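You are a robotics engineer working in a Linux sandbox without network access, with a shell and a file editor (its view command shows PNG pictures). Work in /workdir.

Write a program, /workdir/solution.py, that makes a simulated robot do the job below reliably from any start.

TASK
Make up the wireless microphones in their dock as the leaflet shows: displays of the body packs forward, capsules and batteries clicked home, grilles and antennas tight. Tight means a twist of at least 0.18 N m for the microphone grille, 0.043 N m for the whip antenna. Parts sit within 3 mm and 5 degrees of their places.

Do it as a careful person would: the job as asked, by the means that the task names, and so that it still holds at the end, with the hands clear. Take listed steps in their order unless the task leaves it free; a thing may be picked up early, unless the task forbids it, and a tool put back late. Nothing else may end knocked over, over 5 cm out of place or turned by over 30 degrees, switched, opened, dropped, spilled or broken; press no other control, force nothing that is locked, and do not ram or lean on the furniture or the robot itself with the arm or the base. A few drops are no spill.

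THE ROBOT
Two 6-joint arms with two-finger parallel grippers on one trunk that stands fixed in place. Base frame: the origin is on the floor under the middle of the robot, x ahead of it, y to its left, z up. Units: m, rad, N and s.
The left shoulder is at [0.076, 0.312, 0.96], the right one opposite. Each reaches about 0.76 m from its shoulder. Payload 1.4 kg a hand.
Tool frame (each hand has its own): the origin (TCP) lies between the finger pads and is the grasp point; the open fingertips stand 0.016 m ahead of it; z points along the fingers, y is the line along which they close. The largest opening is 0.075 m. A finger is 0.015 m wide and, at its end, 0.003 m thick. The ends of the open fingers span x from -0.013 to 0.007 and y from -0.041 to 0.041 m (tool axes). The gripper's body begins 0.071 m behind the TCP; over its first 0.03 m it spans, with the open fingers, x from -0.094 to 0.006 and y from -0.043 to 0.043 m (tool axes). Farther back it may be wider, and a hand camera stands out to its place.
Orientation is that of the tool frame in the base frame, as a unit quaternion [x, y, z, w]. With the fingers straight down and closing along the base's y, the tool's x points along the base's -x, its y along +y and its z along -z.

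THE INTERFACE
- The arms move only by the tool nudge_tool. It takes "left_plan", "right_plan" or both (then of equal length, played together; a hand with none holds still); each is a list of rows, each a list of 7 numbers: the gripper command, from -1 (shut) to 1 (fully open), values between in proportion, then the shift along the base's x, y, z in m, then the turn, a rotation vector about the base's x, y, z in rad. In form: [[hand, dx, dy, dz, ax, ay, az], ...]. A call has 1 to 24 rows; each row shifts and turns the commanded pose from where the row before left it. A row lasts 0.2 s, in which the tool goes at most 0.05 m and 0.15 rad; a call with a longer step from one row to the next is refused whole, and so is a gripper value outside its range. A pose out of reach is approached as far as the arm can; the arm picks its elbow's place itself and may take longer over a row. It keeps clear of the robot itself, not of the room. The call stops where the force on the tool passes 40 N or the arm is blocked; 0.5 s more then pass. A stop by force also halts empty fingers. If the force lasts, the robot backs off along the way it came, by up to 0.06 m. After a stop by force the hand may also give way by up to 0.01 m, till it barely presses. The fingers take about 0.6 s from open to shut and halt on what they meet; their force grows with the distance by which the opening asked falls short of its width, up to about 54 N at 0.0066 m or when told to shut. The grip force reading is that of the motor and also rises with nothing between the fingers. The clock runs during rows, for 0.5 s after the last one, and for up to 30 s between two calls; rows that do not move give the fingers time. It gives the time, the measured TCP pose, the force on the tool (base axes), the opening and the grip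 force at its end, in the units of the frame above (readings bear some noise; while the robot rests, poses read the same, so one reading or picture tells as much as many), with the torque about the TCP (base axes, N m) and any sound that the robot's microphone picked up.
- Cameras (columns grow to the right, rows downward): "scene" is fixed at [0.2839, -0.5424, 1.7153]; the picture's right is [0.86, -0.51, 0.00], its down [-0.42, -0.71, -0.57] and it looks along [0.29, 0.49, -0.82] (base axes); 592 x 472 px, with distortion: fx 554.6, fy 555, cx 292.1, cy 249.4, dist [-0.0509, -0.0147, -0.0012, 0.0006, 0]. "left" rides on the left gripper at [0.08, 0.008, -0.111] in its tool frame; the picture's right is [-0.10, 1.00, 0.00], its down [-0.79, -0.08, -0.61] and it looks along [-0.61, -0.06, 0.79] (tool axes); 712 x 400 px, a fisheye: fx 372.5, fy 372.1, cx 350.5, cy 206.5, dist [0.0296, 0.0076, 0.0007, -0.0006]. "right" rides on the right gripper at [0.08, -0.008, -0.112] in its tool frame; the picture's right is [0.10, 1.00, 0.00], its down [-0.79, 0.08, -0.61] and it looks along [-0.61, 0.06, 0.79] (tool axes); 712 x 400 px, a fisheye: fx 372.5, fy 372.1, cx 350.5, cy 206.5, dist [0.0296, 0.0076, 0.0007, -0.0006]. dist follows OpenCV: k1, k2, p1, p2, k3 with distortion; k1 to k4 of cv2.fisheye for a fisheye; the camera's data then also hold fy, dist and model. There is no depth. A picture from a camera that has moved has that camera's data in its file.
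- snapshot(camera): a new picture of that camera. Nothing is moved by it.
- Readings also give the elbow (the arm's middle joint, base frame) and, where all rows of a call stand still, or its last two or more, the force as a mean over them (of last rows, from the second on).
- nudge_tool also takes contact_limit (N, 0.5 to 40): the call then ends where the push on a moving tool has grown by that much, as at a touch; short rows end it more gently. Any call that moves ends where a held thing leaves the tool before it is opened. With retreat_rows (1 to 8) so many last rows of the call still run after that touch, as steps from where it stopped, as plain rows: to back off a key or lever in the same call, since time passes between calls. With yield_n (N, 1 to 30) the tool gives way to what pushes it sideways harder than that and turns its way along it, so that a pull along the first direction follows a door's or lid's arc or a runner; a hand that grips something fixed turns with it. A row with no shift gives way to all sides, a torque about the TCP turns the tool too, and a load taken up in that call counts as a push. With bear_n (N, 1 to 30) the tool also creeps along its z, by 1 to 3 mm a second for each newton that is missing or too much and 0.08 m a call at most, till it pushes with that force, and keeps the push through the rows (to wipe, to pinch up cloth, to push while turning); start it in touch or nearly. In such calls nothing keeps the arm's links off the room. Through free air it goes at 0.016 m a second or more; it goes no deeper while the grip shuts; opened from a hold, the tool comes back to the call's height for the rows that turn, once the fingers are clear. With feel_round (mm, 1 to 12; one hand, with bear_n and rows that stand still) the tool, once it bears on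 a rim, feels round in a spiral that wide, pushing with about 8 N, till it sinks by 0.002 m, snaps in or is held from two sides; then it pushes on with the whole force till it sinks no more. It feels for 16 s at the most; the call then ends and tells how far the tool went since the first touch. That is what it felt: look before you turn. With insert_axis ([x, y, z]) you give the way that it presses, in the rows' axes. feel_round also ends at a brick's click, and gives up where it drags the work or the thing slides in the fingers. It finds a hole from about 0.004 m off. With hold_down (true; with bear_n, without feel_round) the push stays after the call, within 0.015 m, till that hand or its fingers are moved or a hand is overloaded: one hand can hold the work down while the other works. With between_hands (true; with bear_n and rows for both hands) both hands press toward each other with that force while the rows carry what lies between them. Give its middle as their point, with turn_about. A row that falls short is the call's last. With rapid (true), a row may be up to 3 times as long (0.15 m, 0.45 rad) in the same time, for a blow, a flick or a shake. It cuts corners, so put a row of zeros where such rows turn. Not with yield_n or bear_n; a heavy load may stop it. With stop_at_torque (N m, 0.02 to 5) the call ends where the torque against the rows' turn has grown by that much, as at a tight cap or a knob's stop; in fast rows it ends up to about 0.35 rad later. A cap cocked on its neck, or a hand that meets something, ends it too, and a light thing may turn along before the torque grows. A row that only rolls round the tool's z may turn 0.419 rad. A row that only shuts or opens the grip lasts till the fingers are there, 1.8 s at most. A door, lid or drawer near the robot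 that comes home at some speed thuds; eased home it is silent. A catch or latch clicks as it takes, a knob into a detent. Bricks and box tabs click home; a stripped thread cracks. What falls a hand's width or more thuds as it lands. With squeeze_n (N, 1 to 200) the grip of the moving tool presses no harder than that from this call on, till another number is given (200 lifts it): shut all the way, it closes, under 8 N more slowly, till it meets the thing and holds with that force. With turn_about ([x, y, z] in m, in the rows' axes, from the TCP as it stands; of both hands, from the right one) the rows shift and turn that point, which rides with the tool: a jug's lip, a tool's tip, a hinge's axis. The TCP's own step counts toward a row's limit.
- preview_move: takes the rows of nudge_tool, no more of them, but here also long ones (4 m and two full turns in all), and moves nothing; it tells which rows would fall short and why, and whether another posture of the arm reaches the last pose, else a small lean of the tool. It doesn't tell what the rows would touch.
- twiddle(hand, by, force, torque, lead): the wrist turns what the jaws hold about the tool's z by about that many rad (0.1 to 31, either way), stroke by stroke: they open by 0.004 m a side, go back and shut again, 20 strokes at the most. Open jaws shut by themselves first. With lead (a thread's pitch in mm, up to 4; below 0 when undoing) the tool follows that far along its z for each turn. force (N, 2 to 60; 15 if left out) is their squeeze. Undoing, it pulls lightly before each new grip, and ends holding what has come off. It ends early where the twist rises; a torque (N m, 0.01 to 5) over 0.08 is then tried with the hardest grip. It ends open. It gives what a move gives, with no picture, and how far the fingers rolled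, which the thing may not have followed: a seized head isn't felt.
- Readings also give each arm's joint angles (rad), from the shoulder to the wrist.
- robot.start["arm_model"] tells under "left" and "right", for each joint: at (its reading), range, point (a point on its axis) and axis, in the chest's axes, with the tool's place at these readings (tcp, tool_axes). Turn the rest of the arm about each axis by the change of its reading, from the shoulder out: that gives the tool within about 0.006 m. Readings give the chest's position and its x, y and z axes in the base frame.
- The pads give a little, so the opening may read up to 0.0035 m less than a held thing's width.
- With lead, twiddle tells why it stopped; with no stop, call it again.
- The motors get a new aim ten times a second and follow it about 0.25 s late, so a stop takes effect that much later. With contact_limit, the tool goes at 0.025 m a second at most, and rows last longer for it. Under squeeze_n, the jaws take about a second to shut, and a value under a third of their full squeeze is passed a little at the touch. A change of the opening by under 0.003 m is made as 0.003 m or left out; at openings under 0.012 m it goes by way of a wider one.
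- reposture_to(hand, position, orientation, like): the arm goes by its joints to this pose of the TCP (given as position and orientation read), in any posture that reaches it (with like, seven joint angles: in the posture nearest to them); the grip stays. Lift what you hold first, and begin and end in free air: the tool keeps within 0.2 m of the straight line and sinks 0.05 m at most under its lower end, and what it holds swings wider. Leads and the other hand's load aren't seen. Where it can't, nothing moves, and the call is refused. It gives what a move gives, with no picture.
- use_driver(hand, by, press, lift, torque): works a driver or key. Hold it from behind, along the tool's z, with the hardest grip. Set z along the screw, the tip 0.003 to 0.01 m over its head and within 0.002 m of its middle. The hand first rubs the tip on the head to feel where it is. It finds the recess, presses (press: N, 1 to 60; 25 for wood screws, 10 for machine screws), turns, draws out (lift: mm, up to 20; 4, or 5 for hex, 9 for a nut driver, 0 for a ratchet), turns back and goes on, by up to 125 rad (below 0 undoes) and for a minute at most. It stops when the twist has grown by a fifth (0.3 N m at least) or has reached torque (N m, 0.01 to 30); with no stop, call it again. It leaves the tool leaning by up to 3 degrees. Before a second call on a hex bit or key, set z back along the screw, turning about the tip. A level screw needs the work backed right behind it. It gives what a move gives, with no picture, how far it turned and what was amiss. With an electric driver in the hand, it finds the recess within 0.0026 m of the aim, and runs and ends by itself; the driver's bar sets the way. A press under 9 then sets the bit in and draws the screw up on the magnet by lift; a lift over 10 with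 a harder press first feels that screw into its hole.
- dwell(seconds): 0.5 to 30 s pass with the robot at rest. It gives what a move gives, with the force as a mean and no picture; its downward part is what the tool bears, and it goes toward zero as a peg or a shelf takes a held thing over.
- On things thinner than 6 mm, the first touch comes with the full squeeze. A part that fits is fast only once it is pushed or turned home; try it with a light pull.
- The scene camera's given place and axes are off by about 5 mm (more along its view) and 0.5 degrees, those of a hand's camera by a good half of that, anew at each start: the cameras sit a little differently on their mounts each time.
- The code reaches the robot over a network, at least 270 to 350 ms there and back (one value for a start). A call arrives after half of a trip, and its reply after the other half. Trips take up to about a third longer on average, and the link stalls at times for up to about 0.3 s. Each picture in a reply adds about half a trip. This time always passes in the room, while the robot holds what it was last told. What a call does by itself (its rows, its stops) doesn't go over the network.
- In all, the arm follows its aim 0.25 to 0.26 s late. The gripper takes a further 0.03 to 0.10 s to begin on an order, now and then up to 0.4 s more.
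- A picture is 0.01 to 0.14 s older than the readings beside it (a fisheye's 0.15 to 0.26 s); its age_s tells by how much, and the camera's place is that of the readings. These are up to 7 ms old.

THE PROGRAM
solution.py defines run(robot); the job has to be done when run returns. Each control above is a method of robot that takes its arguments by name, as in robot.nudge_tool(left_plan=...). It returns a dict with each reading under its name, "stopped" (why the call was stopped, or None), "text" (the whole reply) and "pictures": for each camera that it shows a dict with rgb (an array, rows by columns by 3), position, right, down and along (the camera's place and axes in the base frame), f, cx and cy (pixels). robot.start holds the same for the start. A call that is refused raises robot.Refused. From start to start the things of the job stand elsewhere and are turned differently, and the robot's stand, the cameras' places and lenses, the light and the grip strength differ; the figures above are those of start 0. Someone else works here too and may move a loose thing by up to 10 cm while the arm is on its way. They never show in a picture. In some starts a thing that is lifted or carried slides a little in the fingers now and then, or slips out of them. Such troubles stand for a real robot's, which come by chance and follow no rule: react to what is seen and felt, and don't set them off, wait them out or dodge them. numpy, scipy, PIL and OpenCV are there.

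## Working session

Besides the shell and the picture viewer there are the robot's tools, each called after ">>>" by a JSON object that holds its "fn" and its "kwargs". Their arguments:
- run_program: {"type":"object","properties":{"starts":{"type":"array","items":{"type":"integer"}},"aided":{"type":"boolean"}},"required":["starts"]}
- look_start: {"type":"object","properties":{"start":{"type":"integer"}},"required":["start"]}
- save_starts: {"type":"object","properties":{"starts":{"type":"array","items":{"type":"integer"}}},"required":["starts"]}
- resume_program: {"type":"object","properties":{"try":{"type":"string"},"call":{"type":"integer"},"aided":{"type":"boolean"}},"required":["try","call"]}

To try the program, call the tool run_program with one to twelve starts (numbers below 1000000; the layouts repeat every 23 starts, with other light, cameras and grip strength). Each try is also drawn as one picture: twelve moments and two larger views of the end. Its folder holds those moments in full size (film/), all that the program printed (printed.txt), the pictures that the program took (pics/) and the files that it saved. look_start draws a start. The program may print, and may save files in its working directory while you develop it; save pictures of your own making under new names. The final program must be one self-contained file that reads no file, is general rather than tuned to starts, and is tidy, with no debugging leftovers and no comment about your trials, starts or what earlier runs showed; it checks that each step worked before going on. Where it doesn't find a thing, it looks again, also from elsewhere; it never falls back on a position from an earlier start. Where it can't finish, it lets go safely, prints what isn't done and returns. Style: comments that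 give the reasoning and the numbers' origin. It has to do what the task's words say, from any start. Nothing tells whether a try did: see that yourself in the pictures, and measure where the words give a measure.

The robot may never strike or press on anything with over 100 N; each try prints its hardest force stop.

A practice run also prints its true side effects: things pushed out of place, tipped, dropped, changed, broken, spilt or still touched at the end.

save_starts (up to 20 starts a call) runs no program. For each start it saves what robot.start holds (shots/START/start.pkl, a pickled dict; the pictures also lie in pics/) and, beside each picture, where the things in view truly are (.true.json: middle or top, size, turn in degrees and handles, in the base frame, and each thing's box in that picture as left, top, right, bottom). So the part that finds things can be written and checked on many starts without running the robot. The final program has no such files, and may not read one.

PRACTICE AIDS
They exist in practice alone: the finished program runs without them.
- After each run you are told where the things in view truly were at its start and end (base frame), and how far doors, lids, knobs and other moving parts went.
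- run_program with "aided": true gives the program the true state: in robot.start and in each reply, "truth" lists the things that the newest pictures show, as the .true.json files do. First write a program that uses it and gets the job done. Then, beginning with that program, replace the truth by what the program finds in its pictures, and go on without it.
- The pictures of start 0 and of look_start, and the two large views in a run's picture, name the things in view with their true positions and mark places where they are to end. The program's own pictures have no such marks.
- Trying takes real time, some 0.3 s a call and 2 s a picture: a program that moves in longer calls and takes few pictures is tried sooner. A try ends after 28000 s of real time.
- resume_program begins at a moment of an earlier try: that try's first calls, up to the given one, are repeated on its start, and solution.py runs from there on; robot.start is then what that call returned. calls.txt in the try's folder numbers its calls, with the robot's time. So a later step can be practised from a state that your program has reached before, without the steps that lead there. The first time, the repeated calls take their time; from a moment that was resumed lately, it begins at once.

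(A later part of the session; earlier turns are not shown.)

```bash
cd /workdir && cat src/a_geometry.py src/d_arm.py
```

```text
from collections import namedtuple
from functools import cache, cached_property
from itertools import islice, product

import cv2
import numpy as np
from scipy.spatial import ConvexHull
from scipy.spatial.transform import Rotation

# ----------------------------------------------------------------------------
# Poses: 4 x 4 matrices, or stacks of them
# ----------------------------------------------------------------------------
MM = 0.001
DEG = np.pi / 180
UP = np.array([0.0, 0.0, 1.0])


def shift(*xyz):
    p = np.asarray(xyz[0], float) if len(xyz) == 1 else np.stack(np.broadcast_arrays(*xyz), -1)
    T = np.zeros(p.shape[:-1] + (4, 4)) + np.eye(4)
    T[..., :3, 3] = p
    return T


def turn(axis, angle):
    angle = np.asarray(angle, float)
    i, j = (axis + 1) % 3, (axis + 2) % 3
    T = np.zeros(angle.shape + (4, 4)) + np.eye(4)
    T[..., i, i] = T[..., j, j] = np.cos(angle)
    T[..., j, i] = np.sin(angle)
    T[..., i, j] = -np.sin(angle)
    return T


def rot_x(angle):
    return turn(0, angle)


def rot_y(angle):
    return turn(1, angle)


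def rot_z(angle):
    return turn(2, angle)


def pose(R, p):
    T = shift(p)
    T[..., :3, :3] = R
    return T


def inverse(T):
    R = np.swapaxes(T[..., :3, :3], -1, -2)
    return pose(R, -(R @ T[..., :3, 3:])[..., 0])


def place(T, points):
    return np.asarray(points, float) @ np.swapaxes(T[..., :3, :3], -1, -2) + (
        T[..., None, :3, 3] if T.ndim > 2 else T[:3, 3])


def unit(v):
    v = np.asarray(v, float)
    return v / (np.linalg.norm(v, axis=-1, keepdims=True) + 1e-12)


def small_move(d):
    """The pose of a shift d[:3] and a rotation vector d[3:]."""
    return pose(Rotation.from_rotvec(d[3:]).as_matrix(), d[:3])


def gap(A, B):
    """Shift and rotation vector, in base axes, that lead from pose B to pose A."""
    return np.r_[A[:3, 3] - B[:3, 3], Rotation.from_matrix(A[:3, :3] @ B[:3, :3].T).as_rotvec()]


def moved(T, d):
    """T after a shift and a turn about its own origin, both in base axes."""
    return pose(Rotation.from_rotvec(d[3:]).as_matrix() @ T[:3, :3], T[:3, 3] + d[:3])


def wrap(angle):
    return (angle + np.pi) % (2 * np.pi) - np.pi


def inside(outline, xy, margin=0.0):
    """Whether points lie that far within the convex hull of an outline's points."""
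    sides = ConvexHull(outline).equations
    return (xy @ sides[:, :2].T + sides[:, 2]).max(-1) < -margin


def angle_between(a, b):
    return np.arccos(np.clip(np.sum(unit(a) * unit(b), -1), -1, 1))


# ----------------------------------------------------------------------------
# The arm. The numbers are those of robot.start["arm_model"]: a turntable,
# three parallel joints (shoulder, elbow, pitch), a sideways joint and a roll.
# ----------------------------------------------------------------------------
BASE = {'left': np.array([0.06, 0.3, 0.96]), 'right': np.array([0.06, -0.3, 0.96])}
SHOULDER_OUT, UPPER_ARM, FOREARM, WRIST_LINK = 0.02, 0.264, 0.2522, 0.0738
ELBOW_BEND = 0.2402
TCP_FROM_WRIST = np.array([0.044, 0.0, 0.1665])
JOINT_LOW = np.array([-2.5, -1.536, ELBOW_BEND, -1.536, -1.536, -2.059])
JOINT_HIGH = np.array([2.5, 2.059, 3.054, 1.536, 1.536, 2.059])
DOWN = np.diag([-1.0, 1.0, -1.0, 1.0])


def joints_for(side, T):
    """Joint angles for tool poses. Out of reach, the elbow reads below its range."""
    R = T[..., :3, :3]
    w = T[..., :3, 3] - R @ TCP_FROM_WRIST - BASE[side]
    heading = np.arctan2(w[..., 1], w[..., 0])
    R = rot_z(-heading)[..., :3, :3] @ R
    sideways = np.arcsin(np.clip(R[..., 1, 2], -1, 1))
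    pitch = np.arctan2(R[..., 0, 2], R[..., 2, 2]) % (2 * np.pi)
    roll = np.arctan2(R[..., 1, 0], R[..., 1, 1])
    r = np.hypot(w[..., 0], w[..., 1]) - SHOULDER_OUT - WRIST_LINK * np.sin(pitch)
    z = w[..., 2] - WRIST_LINK * np.cos(pitch)
    cos = (r * r + z * z - UPPER_ARM ** 2 - FOREARM ** 2) / (2 * UPPER_ARM * FOREARM)
    bend = np.arccos(np.clip(cos, -1, 1))
    shoulder = np.arctan2(r, z) - np.arctan2(FOREARM * np.sin(bend), UPPER_ARM + FOREARM * np.cos(bend))
    elbow = bend + ELBOW_BEND - np.maximum(cos - 1, 0)
    return np.stack([heading, shoulder, elbow, pitch - shoulder - elbow, sideways, roll], -1)


def arm_frames(side, q):
    """Frames at the shoulder, elbow, pitch joint, wrist centre and TCP."""
    q = np.moveaxis(np.asarray(q, float), -1, 0)
    shoulder = shift(BASE[side]) @ rot_z(q[0]) @ shift(SHOULDER_OUT, 0, 0) @ rot_y(q[1])
    elbow = shoulder @ shift(0, 0, UPPER_ARM) @ rot_y(q[2] - ELBOW_BEND)
    pitch = elbow @ shift(0, 0, FOREARM) @ rot_y(q[3] + ELBOW_BEND)
    wrist = pitch @ shift(0, 0, WRIST_LINK) @ rot_x(-q[4])
    return shoulder, elbow, pitch, wrist, wrist @ rot_z(q[5]) @ shift(TCP_FROM_WRIST)


def tool_at(side, q):
    return arm_frames(side, q)[-1]


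def jacobian(side, q):
    """Shift and turn of the tool, in base axes, for each joint."""
    shoulder, elbow, pitch, wrist, tool = arm_frames(side, q)
    axes = np.array([UP, shoulder[:3, 1], elbow[:3, 1], pitch[:3, 1], -wrist[:3, 0], wrist[:3, 2]])
    points = np.array([BASE[side]] + [f[:3, 3] for f in (shoulder, elbow, pitch, wrist, wrist)])
    return np.vstack([np.cross(axes, tool[:3, 3] - points).T, axes.T])


def joint_room(q):
    """How far the nearest joint is from the end of its range."""
    return np.minimum(q - JOINT_LOW, JOINT_HIGH - q).min(-1)


def leaning(heading, tilt):
    """The tool with level jaws, tilted from straight down toward that heading."""
    return rot_z(heading) @ rot_y(-np.asarray(tilt)) @ DOWN


# ----------------------------------------------------------------------------
# An arm: where it truly is, and how to bring it to a true pose
# ----------------------------------------------------------------------------
WIDEST = 0.075
STIFFNESS = np.array([80.0, 80.0, 80.0, 10.0, 10.0, 10.0])  # N m / rad
HAND_MASS_AT = np.array([-0.04, 0.0, -0.11])
PLAY = spread_of(0.5, 0.1)  # what the arm's error model leaves unexplained
# Postures of the left arm; the right one's are their mirror images. At home it is out of the scene
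# camera's sight and above the leaflet; from the overviews its camera covers its half of the table.
HOME = np.array([0.8, -0.2, 1.7, 1.3, 0.0, 0.0])
OVERVIEWS = np.array([[-0.6, 0.2, 1.6, 1.2, 0.8, 1.6], [-0.4, -0.2, 1.8, 1.2, 0.2, 1.8],
                      [-0.7, 0.0, 1.55, 1.3, 0.0, 0.0], [0.3, 0.4, 1.1, 1.3, 0.4, 1.8]])
MIRROR = {'left': np.ones(6), 'right': np.array([-1, 1, 1, 1, -1, -1])}


class Trouble(Exception):
    """A step didn't go as planned; look again and start it anew."""


def levers(side, q, at=HAND_MASS_AT):
    """The torque on each joint per newton that bears down at a point of the tool."""
    shoulder, elbow, pitch, wrist, tool = arm_frames(side, q)
    point = tool[..., :3, :3] @ at + tool[..., :3, 3]
    joints = ((shoulder, 1, 1), (elbow, 1, 1), (pitch, 1, 1), (wrist, 0, -1), (wrist, 2, 1))
    torques = [sign * np.sum(f[..., :3, axis] * np.cross(UP, point - f[..., :3, 3]), -1) for f, axis, sign in joints]
    return np.stack([0 * torques[0]] + torques, -1)


class Lag:
    """How far each joint comes to rest from its command (rad), learnt from every free move.

    Weight that the motors don't allow for pulls it one way; friction, which grows with the load on the
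    joint, holds it back either way. The first guesses come from moving each joint to and fro.
    """
    PASSING = np.array([1.0, 2.5, 2.5, 2.5, 1.5, 1.5]) * MM
    SCATTER = np.array([1.0, 2.5, 2.5, 3.0, 2.0, 2.0]) * MM  # joints stick and slip

    def __init__(self, side):
        self.side, self.estimate = side, Estimate()
        add = lambda spread, mean=0: self.estimate.add(np.array(spread) * MM, np.array(mean) * MM)
        self.fixed, self.droop = add([1, 5, 6, 4, 2, 1], [0, -5, 2, -1, 0, 0]), add([0, 15, 20, 40, 40, 40])
        self.rub = add([1, 2, 2, 2, 1.2, 1.2], [3.5, 6, 4, 4, 4, 4.5])
        self.rub_loaded = add([0, 5, 6, 15, 15, 10], [0, 18, 6, 20, 10, 0])
        self.passing, self.weight = self.estimate.add(self.PASSING), add([0])

    def rates(self, q, lean):
        H, lever = np.zeros((6, len(self.estimate.x))), levers(self.side, q)
        H[:, self.fixed] = H[:, self.passing] = np.eye(6)
        H[:, self.droop], H[:, self.rub], H[:, self.rub_loaded] = np.diag(lever), np.diag(lean), np.diag(lean * abs(lever))
        H[:, self.weight] = (jacobian(self.side, q)[2] / STIFFNESS)[:, None]
        return H

    def at(self, q, lean):
        return self.rates(q, lean) @ self.estimate.x

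    def learn(self, q, lean, lag, travelled):
        self.estimate.fade(self.passing, np.exp(-0.1 - travelled / 0.3), self.PASSING)
        self.estimate.observe(self.rates(q, lean), lag, self.SCATTER)

    def carry(self, newtons):
        self.estimate.reset(self.weight, [0.6 * newtons], newtons)


class Arm:
    """Also a frame of the estimate: the tool as it truly lies.

    The readings come from the motors. Against pictures, the true tool follows from them to about half a
    millimetre with a shifted and tilted base, an offset and some backlash in each joint, and a sag
    that grows with the torque on it. The means and spreads below are those found so; the filter
    learns the rest from each picture.
    """

    shape = None

    def __init__(self, robot, side, estimate):
        self.robot, self.side, self.estimate = robot, side, estimate
        self.base = Frame(estimate, None, shift(BASE[side]) @ rot_y(-0.015), spread_of((10, 6, 5), (0.3, 0.4, 0.4)))
        self.offset = estimate.add(np.array([10, 10, 10, 45, 40, 35]) * MM)
        self.backlash = estimate.add(np.full(6, 0.6 * MM), np.array([-2.1, -0.4, 0, 0, -1.0, -0.8]) * MM)
        self.sag = estimate.add(np.array([0, 8, 15, 25, 30, 5]) * MM, np.array([0, 23, 0, 60, 105, 0]) * MM)
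        self.tip = estimate.add(spread_of(1.0, 0.2))
        self.play = estimate.add(PLAY)
        self.lean, self.lag = np.zeros(6), Lag(side)
        self.grip, self.load, self.q, self.partner, self.heard = 1.0, None, None, None, ''
        self.take(robot.start)
        self.home, self.goal, self.command = HOME * MIRROR[side], self.q, self.q
        self.aim, self.aim_unsure = self.read, False
        self.lens = robot.start['pictures'][side]
        self.mount = inverse(self.read) @ camera_pose(self.lens)
        self.camera = Frame(estimate, self, self.mount, spread_of(2.5, 0.35))

    def take(self, reply):
        """Note the readings of a reply."""
        side = self.side
        angles, mirror = reply[side + '_joint angles'], 1 if side == 'left' else -1
        self.angles = np.array([-mirror * angles[0], angles[1], angles[3], angles[4],
                                mirror * (angles[5] - np.pi / 2), -mirror * angles[6]])
        self.width = reply[side + '_width']
        self.force = np.array(reply[side + '_contact_force'])
        self.torque = np.array(reply[side + '_wrist_torque'])
        self.set_read(pose(Rotation.from_quat(reply[side + '_orientation']).as_matrix(), reply[side + '_position']))

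    def set_read(self, read):
        """Joint angles from both kinds of reading: the pose alone fixes a stretched elbow poorly."""
        J = jacobian(self.side, self.angles)
        weight = np.array([1 / 0.1] * 3 + [1 / 0.5] * 3) ** 2
        miss = gap(read, tool_at(self.side, self.angles))
        q = self.angles + np.linalg.solve(J.T @ (J * weight[:, None]) + np.eye(6) / 2.0 ** 2, J.T @ (weight * miss))
        if self.q is not None:
            self.estimate.fade(self.play, np.exp(-np.linalg.norm(q - self.q) / 0.4), PLAY)
        self.read, self.q = read, q

    def bend(self, q):
        x = self.estimate.x
        return x[self.offset] + x[self.backlash] * self.lean + x[self.sag] * levers(self.side, q)

    def ends(self):
        x = self.estimate.x
        return self.base.T @ shift(-BASE[self.side]), small_move(x[self.tip] + x[self.play])

    def tool(self, q):
        """The true tool pose at these joint readings."""
        return self.frames(q)[-1]

    def joints(self, T):
        """The joint readings at which the tool truly has this pose."""
        base, tip = self.ends()
        q = joints_for(self.side, inverse(base) @ T @ inverse(tip))
        stretched = q[..., 2] < ELBOW_BEND
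        q = q - self.bend(q)
        q[..., 2] -= stretched
        return q

    @property
    def T(self):
        return self.tool(self.q)

    def rates(self):
        T = self.T
        J = adjoint(np.eye(3), T[:3, 3]) @ jacobian(self.side, self.q)
        A = self.base.rates()
        A[:, self.offset], A[:, self.backlash], A[:, self.sag] = J, J * self.lean, J * levers(self.side, self.q)
        A[:, self.tip] = A[:, self.play] = adjoint(T[:3, :3], T[:3, 3])
        return A

    def row_to(self, command):
        """Rows that bring the robot's aim to these joint angles."""
        self.command = np.clip(command, JOINT_LOW + 0.004, JOINT_HIGH - 0.004)
        target = tool_at(self.side, self.command)
        step, self.aim = gap(target, self.aim), target
        parts = int(max(np.linalg.norm(step[:3]) / 0.049, np.linalg.norm(step[3:]) / 0.149)) + 1
        return [[self.grip, *(step / parts)]] * parts

    def jacobian_at(self, point, q=None):
        """How a point that rides with the tool shifts for each joint."""
        q = self.q if q is None else q
        J = jacobian(self.side, q)
        return J[:3] + np.cross(J[3:].T, point - self.tool(q)[:3, 3]).T

    def rows(self, path, speed=1.0, push=None):
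        """Rows that lead the joints along a path, each commanded ahead by its friction lag.

        `push` is (force, point) or one such for each waypoint: the joints are commanded so far beyond
        the path that their springs add up to just that force there, without a sideways share.
        """
        if joint_room(np.asarray(path)).min() < -0.02:
            raise Trouble('a pose is out of reach of the %s arm' % self.side)
        rows, at, turned_at = [], self.q, self.q.copy()
        threshold = np.array([1.0, 2.0, 3.0, 3.0, 2.0, 3.0]) * MM
        pushes = push if isinstance(push, list) else [push] * len(path)
        for q, push in zip(path, pushes):
            step = gap(tool_at(self.side, q), tool_at(self.side, at))
            count = max(np.linalg.norm(step[:3]) / 0.04, np.linalg.norm(step[3:]) / 0.12, np.abs(q - at).max() / 0.12)
            for k in np.linspace(0, 1, int(count / speed) + 2)[1:]:
                now = at + k * (q - at)
                flip = (np.abs(now - turned_at) > threshold) & (np.sign(now - turned_at) != self.lean)
                self.lean = np.where(flip, np.sign(now - turned_at), self.lean)
                turned_at = np.where((now - turned_at) * self.lean > 0, now, turned_at)
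                spring = 0 if push is None else push[0] @ self.jacobian_at(push[1], now) / STIFFNESS
                rows += self.row_to(now + self.lag.at(now, self.lean) + spring)
            at = q
        self.goal = at
        return rows

    def lose_aim(self):
        """The robot has changed its aim by itself. Take it to be what would hold the arm where it is."""
        self.goal, self.command = self.q, self.q + self.lag.at(self.q, self.lean)
        self.aim, self.aim_unsure = tool_at(self.side, self.command), True

    def play_rows(self, rows, **options):
        for first in range(0, len(rows), 24):
            try:
                reply = self.robot.nudge_tool(**{self.side + '_plan': rows[first:first + 24]}, **options)
            except self.robot.Refused as refusal:
                self.lose_aim()
                raise Trouble('the %s arm refused a move: %s' % (self.side, refusal)) from refusal
            self.take(reply)
            self.partner.take(reply)
            self.heard += reply.get('heard') or ''
            if reply['stopped']:
                self.lose_aim()
                raise Trouble('the %s arm was stopped: %s' % (self.side, reply['stopped']))

    def follow(self, path, speed=1.0, push=None, free=True, rest=0):
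        """Go along a path of joint readings. After a move in free air, learn from where it ended."""
        start = self.q
        self.play_rows(self.rows(path, speed, push) + [[self.grip] + [0.0] * 6] * rest)
        if not free:
            return
        surprise = self.command - self.q - self.lag.at(self.q, self.lean)
        if self.aim_unsure:
            self.lose_aim()
            self.aim_unsure = False
        elif np.abs(surprise).max() > 0.06 or np.linalg.norm(jacobian(self.side, self.q)[:3] @ surprise) > 0.016:
            # Friction explains a third of that at most: the arm has met something, or the robot held it back.
            print('   [%d] surprise' % self.robot.n, surprise * 1e3, jacobian(self.side, self.q)[:3] @ surprise * 1e3, 'q', self.q * 100, 'F', self.force)  # DEV
            self.lose_aim()
            raise Trouble('the %s arm did not get where it was sent' % self.side)
        else:
            self.lag.learn(self.q, self.lean, self.command - self.q, np.linalg.norm(self.q - start))

    def allow_for_strain(self):
        """Under a light push, the links bend by a millimetre or two more than the motors read."""
        self.estimate.loosen(self.play, spread_of(1.0, 0.3))

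    def trim(self, change):
        """Move only some joints. The others' commands stay, so friction holds them just where they are."""
        lean, self.lean = self.lean, np.where(change != 0, np.sign(change), self.lean)
        slack = self.lag.at(self.q, self.lean) - self.lag.at(self.q, lean)
        half = self.row_to(self.command + slack)
        self.play_rows(half + self.row_to(self.command + change))
        self.goal = self.q

    def line(self, T, start=None):
        """Joint readings along a straight line of the tool to a true pose."""
        start = self.tool(self.goal) if start is None else start
        step = gap(T, start)
        count = int(max(np.linalg.norm(step[:3]) / 0.012, np.linalg.norm(step[3:]) / 0.06)) + 1
        return self.joints(np.array([moved(start, step * k / count) for k in range(1, count + 1)]))

    def go(self, T, speed=0.4, within=None, point=(0, 0, 0)):
        """Go straight to a true pose; then correct till a point of the tool is `within` that of its place."""
        self.follow(self.line(T), speed)
        for _ in range(4 if within else 0):
            miss = place(T, point) - place(self.T, point)
            if max(np.hypot(*miss[:2]), abs(miss[2])) < within and np.abs(gap(T, self.T)[3:]).max() < DEG:
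                break
            self.follow([self.joints(T)])

    def open_to(self, width):
        self.grip = float(np.clip(2 * width / WIDEST - 1, -1, 1))
        self.play_rows([[self.grip] + [0.0] * 6])

    def shut(self, squeeze):
        self.grip = -1.0
        self.play_rows([[self.grip] + [0.0] * 6] * 3, squeeze_n=squeeze)

    def frames(self, q, as_read=False):
        """Shoulder, elbow, pitch joint, wrist and tool as they truly lie, or as the robot itself takes them to."""
        if as_read:
            return arm_frames(self.side, q)
        base, tip = self.ends()
        *links, tool = (base @ f for f in arm_frames(self.side, q + self.bend(q)))
        return *links, tool @ tip

    def bodies(self, q=None, width=None, as_read=False):
        """The hand's shapes with their poses."""
        T, width = self.frames(self.q if q is None else q, as_read)[-1], self.width if width is None else width
        return [(PALM, T)] + [(shape, T @ shift(0, sign * width / 2, 0)) for shape, sign in zip(FINGERS, (-1, 1))]

    def balls(self, q, as_read=False):
        """Centres and radii of balls that enclose the camera, its strut, the gripper's motor and the links."""
        shoulder, elbow, pitch, wrist, tool = self.frames(q, as_read)
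        camera = self.mount[:3, 3]
        on_tool = [camera - 0.006 * self.mount[:3, 2]] + [(x, camera[1], -0.112) for x in (0.02, 0.04, 0.06)]
        on_tool += [(-0.044, 0, z) for z in (-0.11, -0.14)]
        centres = [place(tool, on_tool), place(wrist, [(0, 0, 0)]), place(pitch, [(0, 0, 0), (0, 0, 0.037)]),
                   place(elbow, [(0, 0, z) for z in np.linspace(0, FOREARM, 7)[:-1]]),
                   place(shoulder, [(0, 0, z) for z in np.linspace(0, UPPER_ARM, 5)[:-1]])]
        radii = [0.02] + [0.012] * 3 + [0.036] * 2 + [0.045] * 3 + [0.06] * 10
        return np.concatenate(centres, -2), np.array(radii)
```

```bash
cd /workdir && cat src/e_world.py src/f_plan.py
```

```text
# ----------------------------------------------------------------------------
# How much room a posture leaves, and ways between postures
# ----------------------------------------------------------------------------
FAR = 0.03  # more room than this is not told apart


def nearest(points, thick, bodies):
    """For each set of a stack of points, with their thicknesses, the least distance to some (shape, pose)."""
    distance = np.full(points.shape[:2], FAR)
    for shape, at in bodies:
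        middle, half = place(at, shape.centre), np.abs(at[:3, :3]) @ shape.size / 2
        near = np.abs(points[..., 2] - middle[2]) < half[2] + thick + FAR
        for axis in (0, 1):
            near &= np.abs(points[..., axis] - middle[axis]) < half[axis] + thick + FAR
        if near.any():
            apart = shape.distance(place(inverse(at), points[near])) - thick[np.nonzero(near)[1]]
            distance[near] = np.minimum(distance[near], apart)
    return distance.min(1)


class World(Sight):
    def room(self, arm, q, opening, loaded=False, instead=None, low=False, partner=None):
        """The least distance between arm and surroundings at each posture of a stack.

        With `loaded`, what the hand holds has to stay clear too; `instead` maps things to the poses that
        they will have by then, or to None; `partner` is the other arm's posture and opening by then.
        With `low`, nearness to the table counts less: fingertips that brush it do no harm.
        """
        instead, partner = instead or {}, partner or (arm.partner.q, arm.partner.width)
        opening = np.broadcast_to(opening, len(q))[:, None, None] / 2 * np.array([0, 1, 0])
        carried = [t for t in self.things if t.rides_on(arm)]
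        rigid = np.vstack([PALM_SKIN] + [place(inverse(arm.T) @ t.T, t.shape.skin) for t in carried if loaded])
        hand = np.concatenate([FINGER_SKINS[0] - opening, FINGER_SKINS[1] + opening, rigid + 0 * opening], 1)
        rooms = []
        # The robot keeps clear of itself by its own readings and cuts short a move that doesn't, so
        # that has to be allowed for as well as the true distances.
        for as_read in (False, True):
            centres, radii = arm.balls(q, as_read)
            points = np.concatenate([place(arm.frames(q, as_read)[-1], hand), centres], 1)
            # Far from the TCP the skin's points lie wider apart and the pose is less sure.
            thick = np.r_[np.clip(0.06 * np.linalg.norm(hand[0], axis=1) - 0.001, 0, 0.005), radii] + 0.004 * as_read
            theirs, their_radii = arm.partner.balls(partner[0], as_read)
            sparse = np.r_[np.arange(0, hand.shape[1], 8), hand.shape[1] + np.arange(len(radii))]
            apart = np.linalg.norm(points[:, sparse, None] - theirs, axis=-1) - their_radii - thick[sparse, None]
            rooms += [apart.min((1, 2)) - 0.005, nearest(points, thick, arm.partner.bodies(*partner, as_read)),
                      nearest(points[:, :-4], thick[:-4], [(TRUNK, np.eye(4))])]  # the upper arm stands on it
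            if not as_read:
                poses = [(t.shape, instead.get(t, t.T)) for t in self.things if t not in carried]
                height = (points[..., 2] - TABLE_Z - thick).min(1)
                rooms += [(height - 0.7 * MM) * 3 if low else height,
                          nearest(points, thick, [body for body in poses if body[1] is not None])]
        return np.min(rooms, 0)

    def ways_out(self, arm, q):
        """Straight moves of the tool from a posture that don't take it nearer to anything, the roomiest first."""
        T, ways = arm.tool(q), []
        here = self.room(arm, q[None], arm.width, loaded=True)[0]
        back, inward = -T[:3, 2], unit((BASE[arm.side] - T[:3, 3]) * [1, 1, 0])
        for direction in (UP, back, inward, back + UP, inward + UP, np.cross(UP, inward), np.cross(inward, UP)):
            for length in (0.05, 0.1):
                path = arm.line(shift(length * unit(direction)) @ T, T)
                if joint_room(path).min() > 0.02:
                    room = self.room(arm, path, arm.width, loaded=True)
                    if room.min() > min(here - 0.002, 0.01):
                        ways.append((room[-1] + room.min() - 0.03 * length, list(path)))
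        return [path for _, path in sorted(ways, key=lambda way: -way[0])]

    def link(self, arm, ends, margin, attempts):
        """Waypoints from one posture to another that keep a margin from everything, or None."""
        at_ends = self.room(arm, ends, arm.width, loaded=True)

        def clear(a, b):
            path = a + np.linspace(0, 1, int(np.abs(b - a).max() / 0.025) + 2)[:, None] * (b - a)
            # Near its ends a path can't be asked for more room than they have.
            away = np.abs(path[:, None] - ends).max(2)
            wanted = np.minimum(margin, (at_ends - 0.002 + 0.08 * away).min(1))
            return all(np.all(self.room(arm, path[k::4], arm.width, loaded=True) >= wanted[k::4])
                       for k in (2, 0, 1, 3) if len(path) > k)

        def raised(q, lift, scatter):
            """Shoulder back and wrist up: the hand rises and comes nearer."""
            q = q + lift * np.array([0, -1.0, 0.35, 0, 0, 0]) + scatter * self.rng.normal(size=6)
            return np.clip(q, JOINT_LOW + 0.15, JOINT_HIGH - 0.15)

        if clear(*ends):
            return [ends[1]]
        for attempt in range(attempts):
            lift, scatter = (0.12 * (attempt + 1), 0) if attempt < 6 else (self.rng.uniform(0.05, 0.9), 0.008 * attempt)
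            for vias in ([raised(ends.mean(0), lift, scatter)], [raised(q, lift, scatter) for q in ends]):
                stops = [ends[0], *vias, ends[1]]
                if all(clear(a, b) for a, b in zip(stops, stops[1:])):
                    return stops[1:]
        return None

    def route(self, arm, goal):
        """Waypoints in joint space from where the arm is to a goal, or None. Tight ends are left in a straight line."""
        start = arm.goal
        direct = self.link(arm, np.array([start, goal]), 0.025, 6)
        if direct:
            return direct
        outs, ins = ([[q] + path for path in self.ways_out(arm, q)[:2] + [[]]] for q in (start, goal))
        for margin, attempts in ((0.025, 6), (0.02, 30), (0.008, 30)):
            for out, back in product(outs, ins):
                middle = self.link(arm, np.array([out[-1], back[-1]]), margin, attempts)
                if middle:
                    return out[1:] + middle + back[-2::-1]
        return None

    def distances(self):
        """How far each cell of the table is from each thing."""
        return {t: t.shape.distance(place(inverse(t.T), CELLS + 0.008 * UP)) for t in self.things}

    def blind_spot(self):
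        """The middle of the widest patch of table that the present search has not accounted for, or None."""
        unknown = ~self.searched & (reach_to(CELLS) < 0.75) & inside(CELLS[self.bare][:, :2], CELLS[..., :2], 0.01)
        unknown &= np.min(list(self.distances().values()), 0) > 0.015
        width = cv2.distanceTransform(unknown.astype(np.uint8), cv2.DIST_L2, 5)
        spot = CELLS.reshape(-1, 3)[np.argmax(np.minimum(width, 3) - reach_to(CELLS))]
        self.searched |= np.linalg.norm(CELLS - spot, axis=-1) < 0.06
        return spot if unknown.any() else None

    def places(self, thing):
        """Poses in which a thing could be put down: the roomiest spot in each tile of the table, turned all ways."""
        shape, apart = thing.shape, self.distances()
        table = (self.bare | (apart.pop(thing) < 0.015)).astype(np.uint8)
        free = np.min([(cv2.distanceTransform(table, cv2.DIST_L2, 5) - 1) * CELL, *apart.values()], 0)
        worth = np.where((reach_to(CELLS) < 0.62) & (CELLS[..., 0] > 0.24) & (np.abs(CELLS[..., 1]) < 0.6), free, 0)
        poses = []
        for _ in range(24):
            spot = CELLS.reshape(-1, 3)[np.argmax(np.minimum(worth, shape.radius + 0.03) - 0.01 * np.abs(CELLS[..., 1]))]
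            worth[np.linalg.norm(CELLS - spot, axis=-1) < 0.1] = 0
            for rest in RESTS.get(shape, [UPRIGHT]):
                headings = np.arange(0, 1 if shape in ROUND and rest is UPRIGHT else 360, 20) * DEG
                turned = resting(shape, rest, spot, headings)
                column, row = np.rint((place(turned, shape.skin) - CELLS[0, 0]) / CELL).astype(int).T[:2]
                poses += list(turned[free[row, column].min(0) > 0.012])
        return poses

    def viewpoints(self, arm, points, cost, busy=()):
        """Postures from which the arm's camera sees all the points, the cheapest first.

        `cost` rates (azimuth of the camera from the points, its elevation, its distance); `busy` lists
        postures that the other arm is going to take meanwhile.
        """
        azimuth, elevation, distance, aside, roll = (a.ravel() for a in np.meshgrid(
            np.arange(0, 360, 15) * DEG, np.array([5, 20, 35, 50, 65, 80]) * DEG, (0.13, 0.16, 0.2, 0.25, 0.31, 0.4),
            np.array([-25, 0, 25]) * DEG, np.array([-80, -40, 0, 40, 80]) * DEG))
        # The fingers fill the picture's lower half, so the points are put 14 degrees above its middle.
        cameras = (shift(np.mean(points, 0)) @ leaning(azimuth + np.pi, np.pi / 2 - elevation) @ shift(0, 0, -distance)
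                   @ rot_z(np.pi / 2 + roll) @ rot_y(aside) @ rot_x(-14 * DEG))
        q = arm.joints(cameras @ inverse(arm.camera.local))
        total = cost(azimuth, elevation, distance) + strain(q) + 0.5 * np.abs(aside)
        order = np.argsort(total)[:min(np.isfinite(total).sum(), 600)]
        centres, radii = arm.partner.balls(arm.partner.q)
        others = arm.partner.bodies() + [(t.shape, t.T) for t in self.things]
        for batch in (order[k:k + 30] for k in range(0, len(order), 30)):
            for theirs in (arm.partner.q, *busy):
                batch = batch[self.room(arm, q[batch], arm.width, partner=(theirs, WIDEST)) > 0.02] if len(batch) else batch
            for k in batch:
                view = View(arm.lens, cameras[k])
                pixels, away = view.project(points), np.linalg.norm(points - view.eye, axis=1)
                depth = render(view.eye, unit(points - view.eye), others + arm.bodies(q[k]))[0]
                sight = view.eye + np.linspace(0, 1, 30)[:, None, None] * (points - view.eye)
                if (view.shows(pixels, 25).all() and (depth > away - 0.035).all()
                        and (np.linalg.norm(sight[:, :, None] - centres, axis=-1) > radii).all()):
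                    yield q[k]


# ----------------------------------------------------------------------------
# Choosing grasps. A part goes to its seat in one grasp if some grasp fits both
# where it lies and where it belongs; else it is put down on the way, turned or
# nearer the other arm, and taken anew.
# ----------------------------------------------------------------------------
TILTS = np.r_[-165:0:15, 0:40:10, 40:80:5, 80:130:10, 135:181:15] * DEG
APPROACH_GAP, RELEASE_GAP = 16 * MM, 8 * MM  # opening beyond the part's width
BACK_OFF = 60 * MM
NO = np.inf


class Grasps:
    """Tool poses in a part's frame, each with the width of the part there and a cost."""

    def __init__(self, rows):
        self.T, self.width, self.cost = (np.array(column) for column in zip(*rows))


def family(azimuths, width, heights, contacts, turn=UPRIGHT):
    """Grasps, in degrees and mm, whose jaws close square to the part's length while the tool tilts from it by any of TILTS.

    A height is (how far up the part, cost); a contact is (x, z, cost), the spot on the pads that takes it.
    A `turn` of the whole family makes the jaws close on the part's ends instead.
    """
    return [(shift(0, 0, height * MM) @ turn @ leaning(azimuth * DEG, tilt) @ shift(-x * MM, 0, -z * MM), width * MM, dear + shallow)
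            for azimuth in azimuths for height, dear in heights for x, z, shallow in contacts for tilt in TILTS]


def grasps_of(*families):
    return Grasps([row for arguments in families for row in family(*arguments)])


DEEP, SHALLOW, TIP, VERY_TIP = (0, 2, 0.0), (1.5, 8, 0.3), (2, 11.5, 0.7), (2.5, 13.3, 1.2)
PACK_GRASPS = grasps_of(((90, 270), 64, ((62, 0.3), (72, 0.5)), (DEEP, SHALLOW)),
                        ((0, 180), 32, ((58, 0.0), (70, 0.1)), (DEEP,)))
RING_GRASPS = grasps_of(((0,), 35, ((6.5, 0), (8, 0.3), (9.5, 0.8)), (TIP,)))
GRASPS = {
    HANDLE: grasps_of(((0,), 33, ((75, 0.1), (95, 0.0), (115, 0.3)), (DEEP, SHALLOW))),
    RED_RING: RING_GRASPS, BLUE_RING: RING_GRASPS,
    CAPSULE: grasps_of(((0,), 20, ((15, 0), (18, 0.3)), (DEEP, SHALLOW, TIP)),
                       ((0, 180), 26, ((13, 0.5),), (TIP,), rot_z(np.pi / 2) @ rot_x(np.pi / 2))),
    GRILLE: grasps_of(((0,), 47, ((31, 0),), (DEEP, SHALLOW))),
    BLACK_PACK: PACK_GRASPS, BEIGE_PACK: PACK_GRASPS,
    ANTENNA: grasps_of(((0,), 12.8, ((22, 0), (28, 0.2)), (DEEP, SHALLOW, TIP, VERY_TIP))),
    BATTERY: grasps_of(((90, 270), 36, ((31, 0), (52, 0)), (SHALLOW, TIP, VERY_TIP)),
                       ((0, 180), 14, ((52, 0),), (SHALLOW,)),
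                       ((0, 180), 61.6, ((30.8, 0.5),), (TIP, VERY_TIP), rot_x(np.pi / 2))),
}

# Shut fingers press with the front edge of their tips; these poses hover 4 mm over a part's top.
FINGER_EDGE, PRESS_HOVER = np.array([6.5, 0, 16.5]) * MM, 4 * MM
PRESSES = {shape: grasps_of((azimuths, 0, (((shape.size[2] + PRESS_HOVER) / MM, 0),), ((*FINGER_EDGE[::2] / MM, 0),)))
           for shape, azimuths in ((CAPSULE, (0,)), (BATTERY, range(0, 180, 15)))}


def alike(shape, T):
    """The poses that can't be told from T, as far as jaws that close level can use them."""
    if shape is BATTERY:
        return T @ rot_z(np.array([0, np.pi]))
    if shape not in ROUND:
        return T[None]
    if abs(T[2, 2]) > 0.9:
        return T @ rot_z(np.arange(0, 360, 10) * DEG)
    return T @ rot_z(np.arctan2(T[2, 1], T[2, 0]) + np.array([0, np.pi]))


def strain(q):
    """The cost of a posture: joints near their ends, an elbow nearly straight, a wrist bent far sideways."""
    room = joint_room(q)
    cost = 2.5 * np.exp(-np.maximum(room, 0) / 0.12) + 0.8 * np.exp(-np.maximum(q[..., 2] - ELBOW_BEND, 0) / 0.3)
    return np.where((room > 0.05) & (q[..., 2] > ELBOW_BEND + 0.12), cost + 0.35 * q[..., 4] ** 2, NO)


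def hardest_push(side, q, point):
    """The robot calls its arm blocked when a wrist joint gives way by 0.45 rad, which takes 4.5 N m."""
    return 4.2 / np.maximum(np.abs(levers(side, q, point)[..., 3:]).max(-1), 0.01)


class Station:
    """A pose of a part with the cost of each arm, equivalent pose and grasp there.

    Reach is cheap to reckon and done at once; room is looked at only when a plan wants the station.
    The hand has to be able to back off, to `lift` the part and to open by `gap`; with `swing`, to turn
    it clockwise by so many steps of 10 degrees; with `pushing`, it should be able to bear down hard.
    """

    def __init__(self, world, thing, T, lift=0.03, gap=APPROACH_GAP, grasps=None, toll=0.0, swing=0, pushing=False):
        self.world, self.thing, self.T, self.lift, self.gap, self.swing = world, thing, T, lift, gap, swing
        self.grasps, self.poses, self.checked = grasps or GRASPS[thing.shape], alike(thing.shape, T), False
        tools = self.poses[:, None] @ self.grasps.T
        stops = np.array([tools, tools @ shift(0, 0, -BACK_OFF), shift(0, 0, lift) @ tools])
        # The jaws have to close level and come from above or from the side.
        usable = (np.abs(tools[..., 2, 1]) < 0.3) & (tools[..., 2, 2] < 0.2)
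        self.q = np.zeros((2, 3) + usable.shape + (6,))
        self.cost = np.full((2,) + usable.shape, NO)
        for a, arm in enumerate(world.arms):
            q = arm.joints(stops[:, usable])
            self.q[a][:, usable] = q
            weak = np.maximum(28 - hardest_push(arm.side, q[0], FINGER_EDGE), 0) if pushing else 0
            self.cost[a][usable] = strain(q).max(0) + toll + 0.3 * weak

    def check(self):
        if self.checked:
            return self
        for a, arm in enumerate(self.world.arms):
            for stop, where in enumerate((self.T, self.T, None)):
                v, g = np.nonzero(np.isfinite(self.cost[a]))
                for part in (slice(k, k + 200) for k in range(0, len(v), 200)):
                    room = self.world.room(arm, self.q[a, stop, v[part], g[part]], self.grasps.width[g[part]] + self.gap,
                                           instead={self.thing: where}, low=True, partner=(arm.partner.home, WIDEST))
                    self.cost[a, v[part], g[part]] += np.where(
                        room > 0.5 * MM, (3, 2, 1)[stop] * np.exp(-np.abs(room) / (3.5 * MM)), NO)
        self.cost = np.max([np.roll(self.cost, steps, 1) for steps in range(self.swing + 1)], 0)
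        self.checked = True
        return self

    def best(self):
        return self.cost.min(1)

    def pose_for(self, a, g):
        return self.poses[self.cost[a, :, g].argmin()]


def plan_legs(start, goal, stops):
    """The cheapest chain of (arm index, grasp index, from, to) between two stations, or None."""
    start.check()
    goal.check()
    grasp_cost = start.grasps.cost
    while True:
        via = np.array([stop.best() for stop in stops]).reshape((len(stops),) + start.best().shape)
        # holding[n][arm, grasp]: the cost of having the part in that grasp after putting it down n times
        holding, came = [start.best() + grasp_cost], []
        for _ in range(3 if stops else 0):
            arriving = (holding[-1] + via).reshape(len(stops), -1)
            leaving = arriving.min(1)[:, None, None] + via + grasp_cost
            came.append((leaving.argmin(0), arriving.argmin(1)))
            holding.append(leaving.min(0))
        totals = np.array(holding) + goal.best()
        if not np.isfinite(totals.min()):
            return None
        n, a, g = np.unravel_index(totals.argmin(), totals.shape)
        legs, to = [], goal
        for stop_for, grasp_for in reversed(came[:n]):
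            s = stop_for[a, g]
            legs.insert(0, (a, g, stops[s], to))
            to, (a, g) = stops[s], np.unravel_index(grasp_for[s], via.shape[1:])
        legs.insert(0, (a, g, start, to))
        unchecked = [leg[3] for leg in legs if not leg[3].checked]
        if not unchecked:
            return legs
        for stop in unchecked:
            stop.check()


# Screwing. Straight down, the hands reach hardly any seat, so a hand takes the part from the side and
# swings round it, stroke by stroke.
SWING_STEP = 5 * DEG
SWING_GAP = 12 * MM
TURNING = {GRILLE: GRASPS[GRILLE], ANTENNA: grasps_of(((0,), 12.8, ((22, 0),), (DEEP, SHALLOW)))}
HOLDING = grasps_of(((0,), 33, ((75, 0), (95, 0), (115, 0)), (DEEP, SHALLOW)))


class Swings:
    """The headings from which an arm can grip an upright part, for each grasp of a set."""

    def __init__(self, world, arm, T, grasps, instead=None):
        self.world, self.arm, self.grasps, self.instead = world, arm, grasps, instead
        tools = T @ rot_z(np.arange(0, 2 * np.pi - 1e-6, SWING_STEP))[:, None] @ grasps.T
        self.q = arm.joints(np.array([tools, tools @ shift(0, 0, -BACK_OFF)]))
        self.cost = np.where((tools[..., 2, 2] < 0.2) & (tools[..., 2, 0] < 0.1), strain(self.q) + grasps.cost, NO)
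        self.cost = self.cleared(self.cost, (arm.partner.home, WIDEST))

    def cleared(self, cost, partner):
        cost = cost.copy()
        where = np.nonzero(np.isfinite(cost))
        for part in (tuple(w[k:k + 200] for w in where) for k in range(0, len(where[0]), 200)):
            room = self.world.room(self.arm, self.q[part], self.grasps.width[0] + SWING_GAP,
                                   instead=self.instead, partner=partner)
            cost[part] += np.where(room > 2.5 * MM, 2 * np.exp(-np.abs(room) / (5 * MM)), NO)
        return cost

    def widest(self, partner=None, toll=30):
        """The best (cost, grasp, lowest heading, highest heading, heading to come and go by).

        Wide swings need few strokes; the `toll` says how much that matters.
        """
        at, away = self.cleared(self.cost, partner) if partner else self.cost
        best, worst, entry = (NO,), at, away
        for steps in range(1, 21):
            worst, entry = np.maximum(worst, np.roll(at, -steps, 0)), np.minimum(entry, np.roll(away, -steps, 0))
            total = worst + 0.3 * entry + toll / steps
            k, g = np.unravel_index(total.argmin(), total.shape)
            if steps >= 3 and total[k, g] < best[0]:
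                door = np.roll(away[:, g], -k)[:steps + 1].argmin()
                best = (total[k, g], g, *((k + np.array([0, steps, door])) * SWING_STEP))
        return best


def plan_pair(world, handle, grille, T, holders, holding=HOLDING):
    """How one arm can hold the handle at pose T while the other turns the grille: (cost, arm, grasp, swing)."""
    best = (NO,)
    instead = {handle: T, **{t: T @ t.local for t in world.things if t.parent is handle}}
    for holder in holders:
        holds = Swings(world, holder, T, holding, instead)
        cost = holds.cost.max(0)
        if not np.isfinite(cost).any():
            continue
        swings = Swings(world, holder.partner, T @ grille.local, TURNING[GRILLE], instead)
        for k in range(0, len(cost), 2):
            # Of the grasps from one heading, a flat and low one leaves most room above it.
            g = (cost[k] + 20 * place(holding.T, (-0.09, 0, -0.07))[:, 0, 2]).argmin()
            if np.isfinite(cost[k, g]):
                swing = swings.widest((holds.q[0, k, g], holding.width[g]), toll=12)
                if swing[0] + cost[k, g] < best[0]:
                    best = (swing[0] + cost[k, g], holder, rot_z(k * SWING_STEP) @ holding.T[g], swing)
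    return best
```

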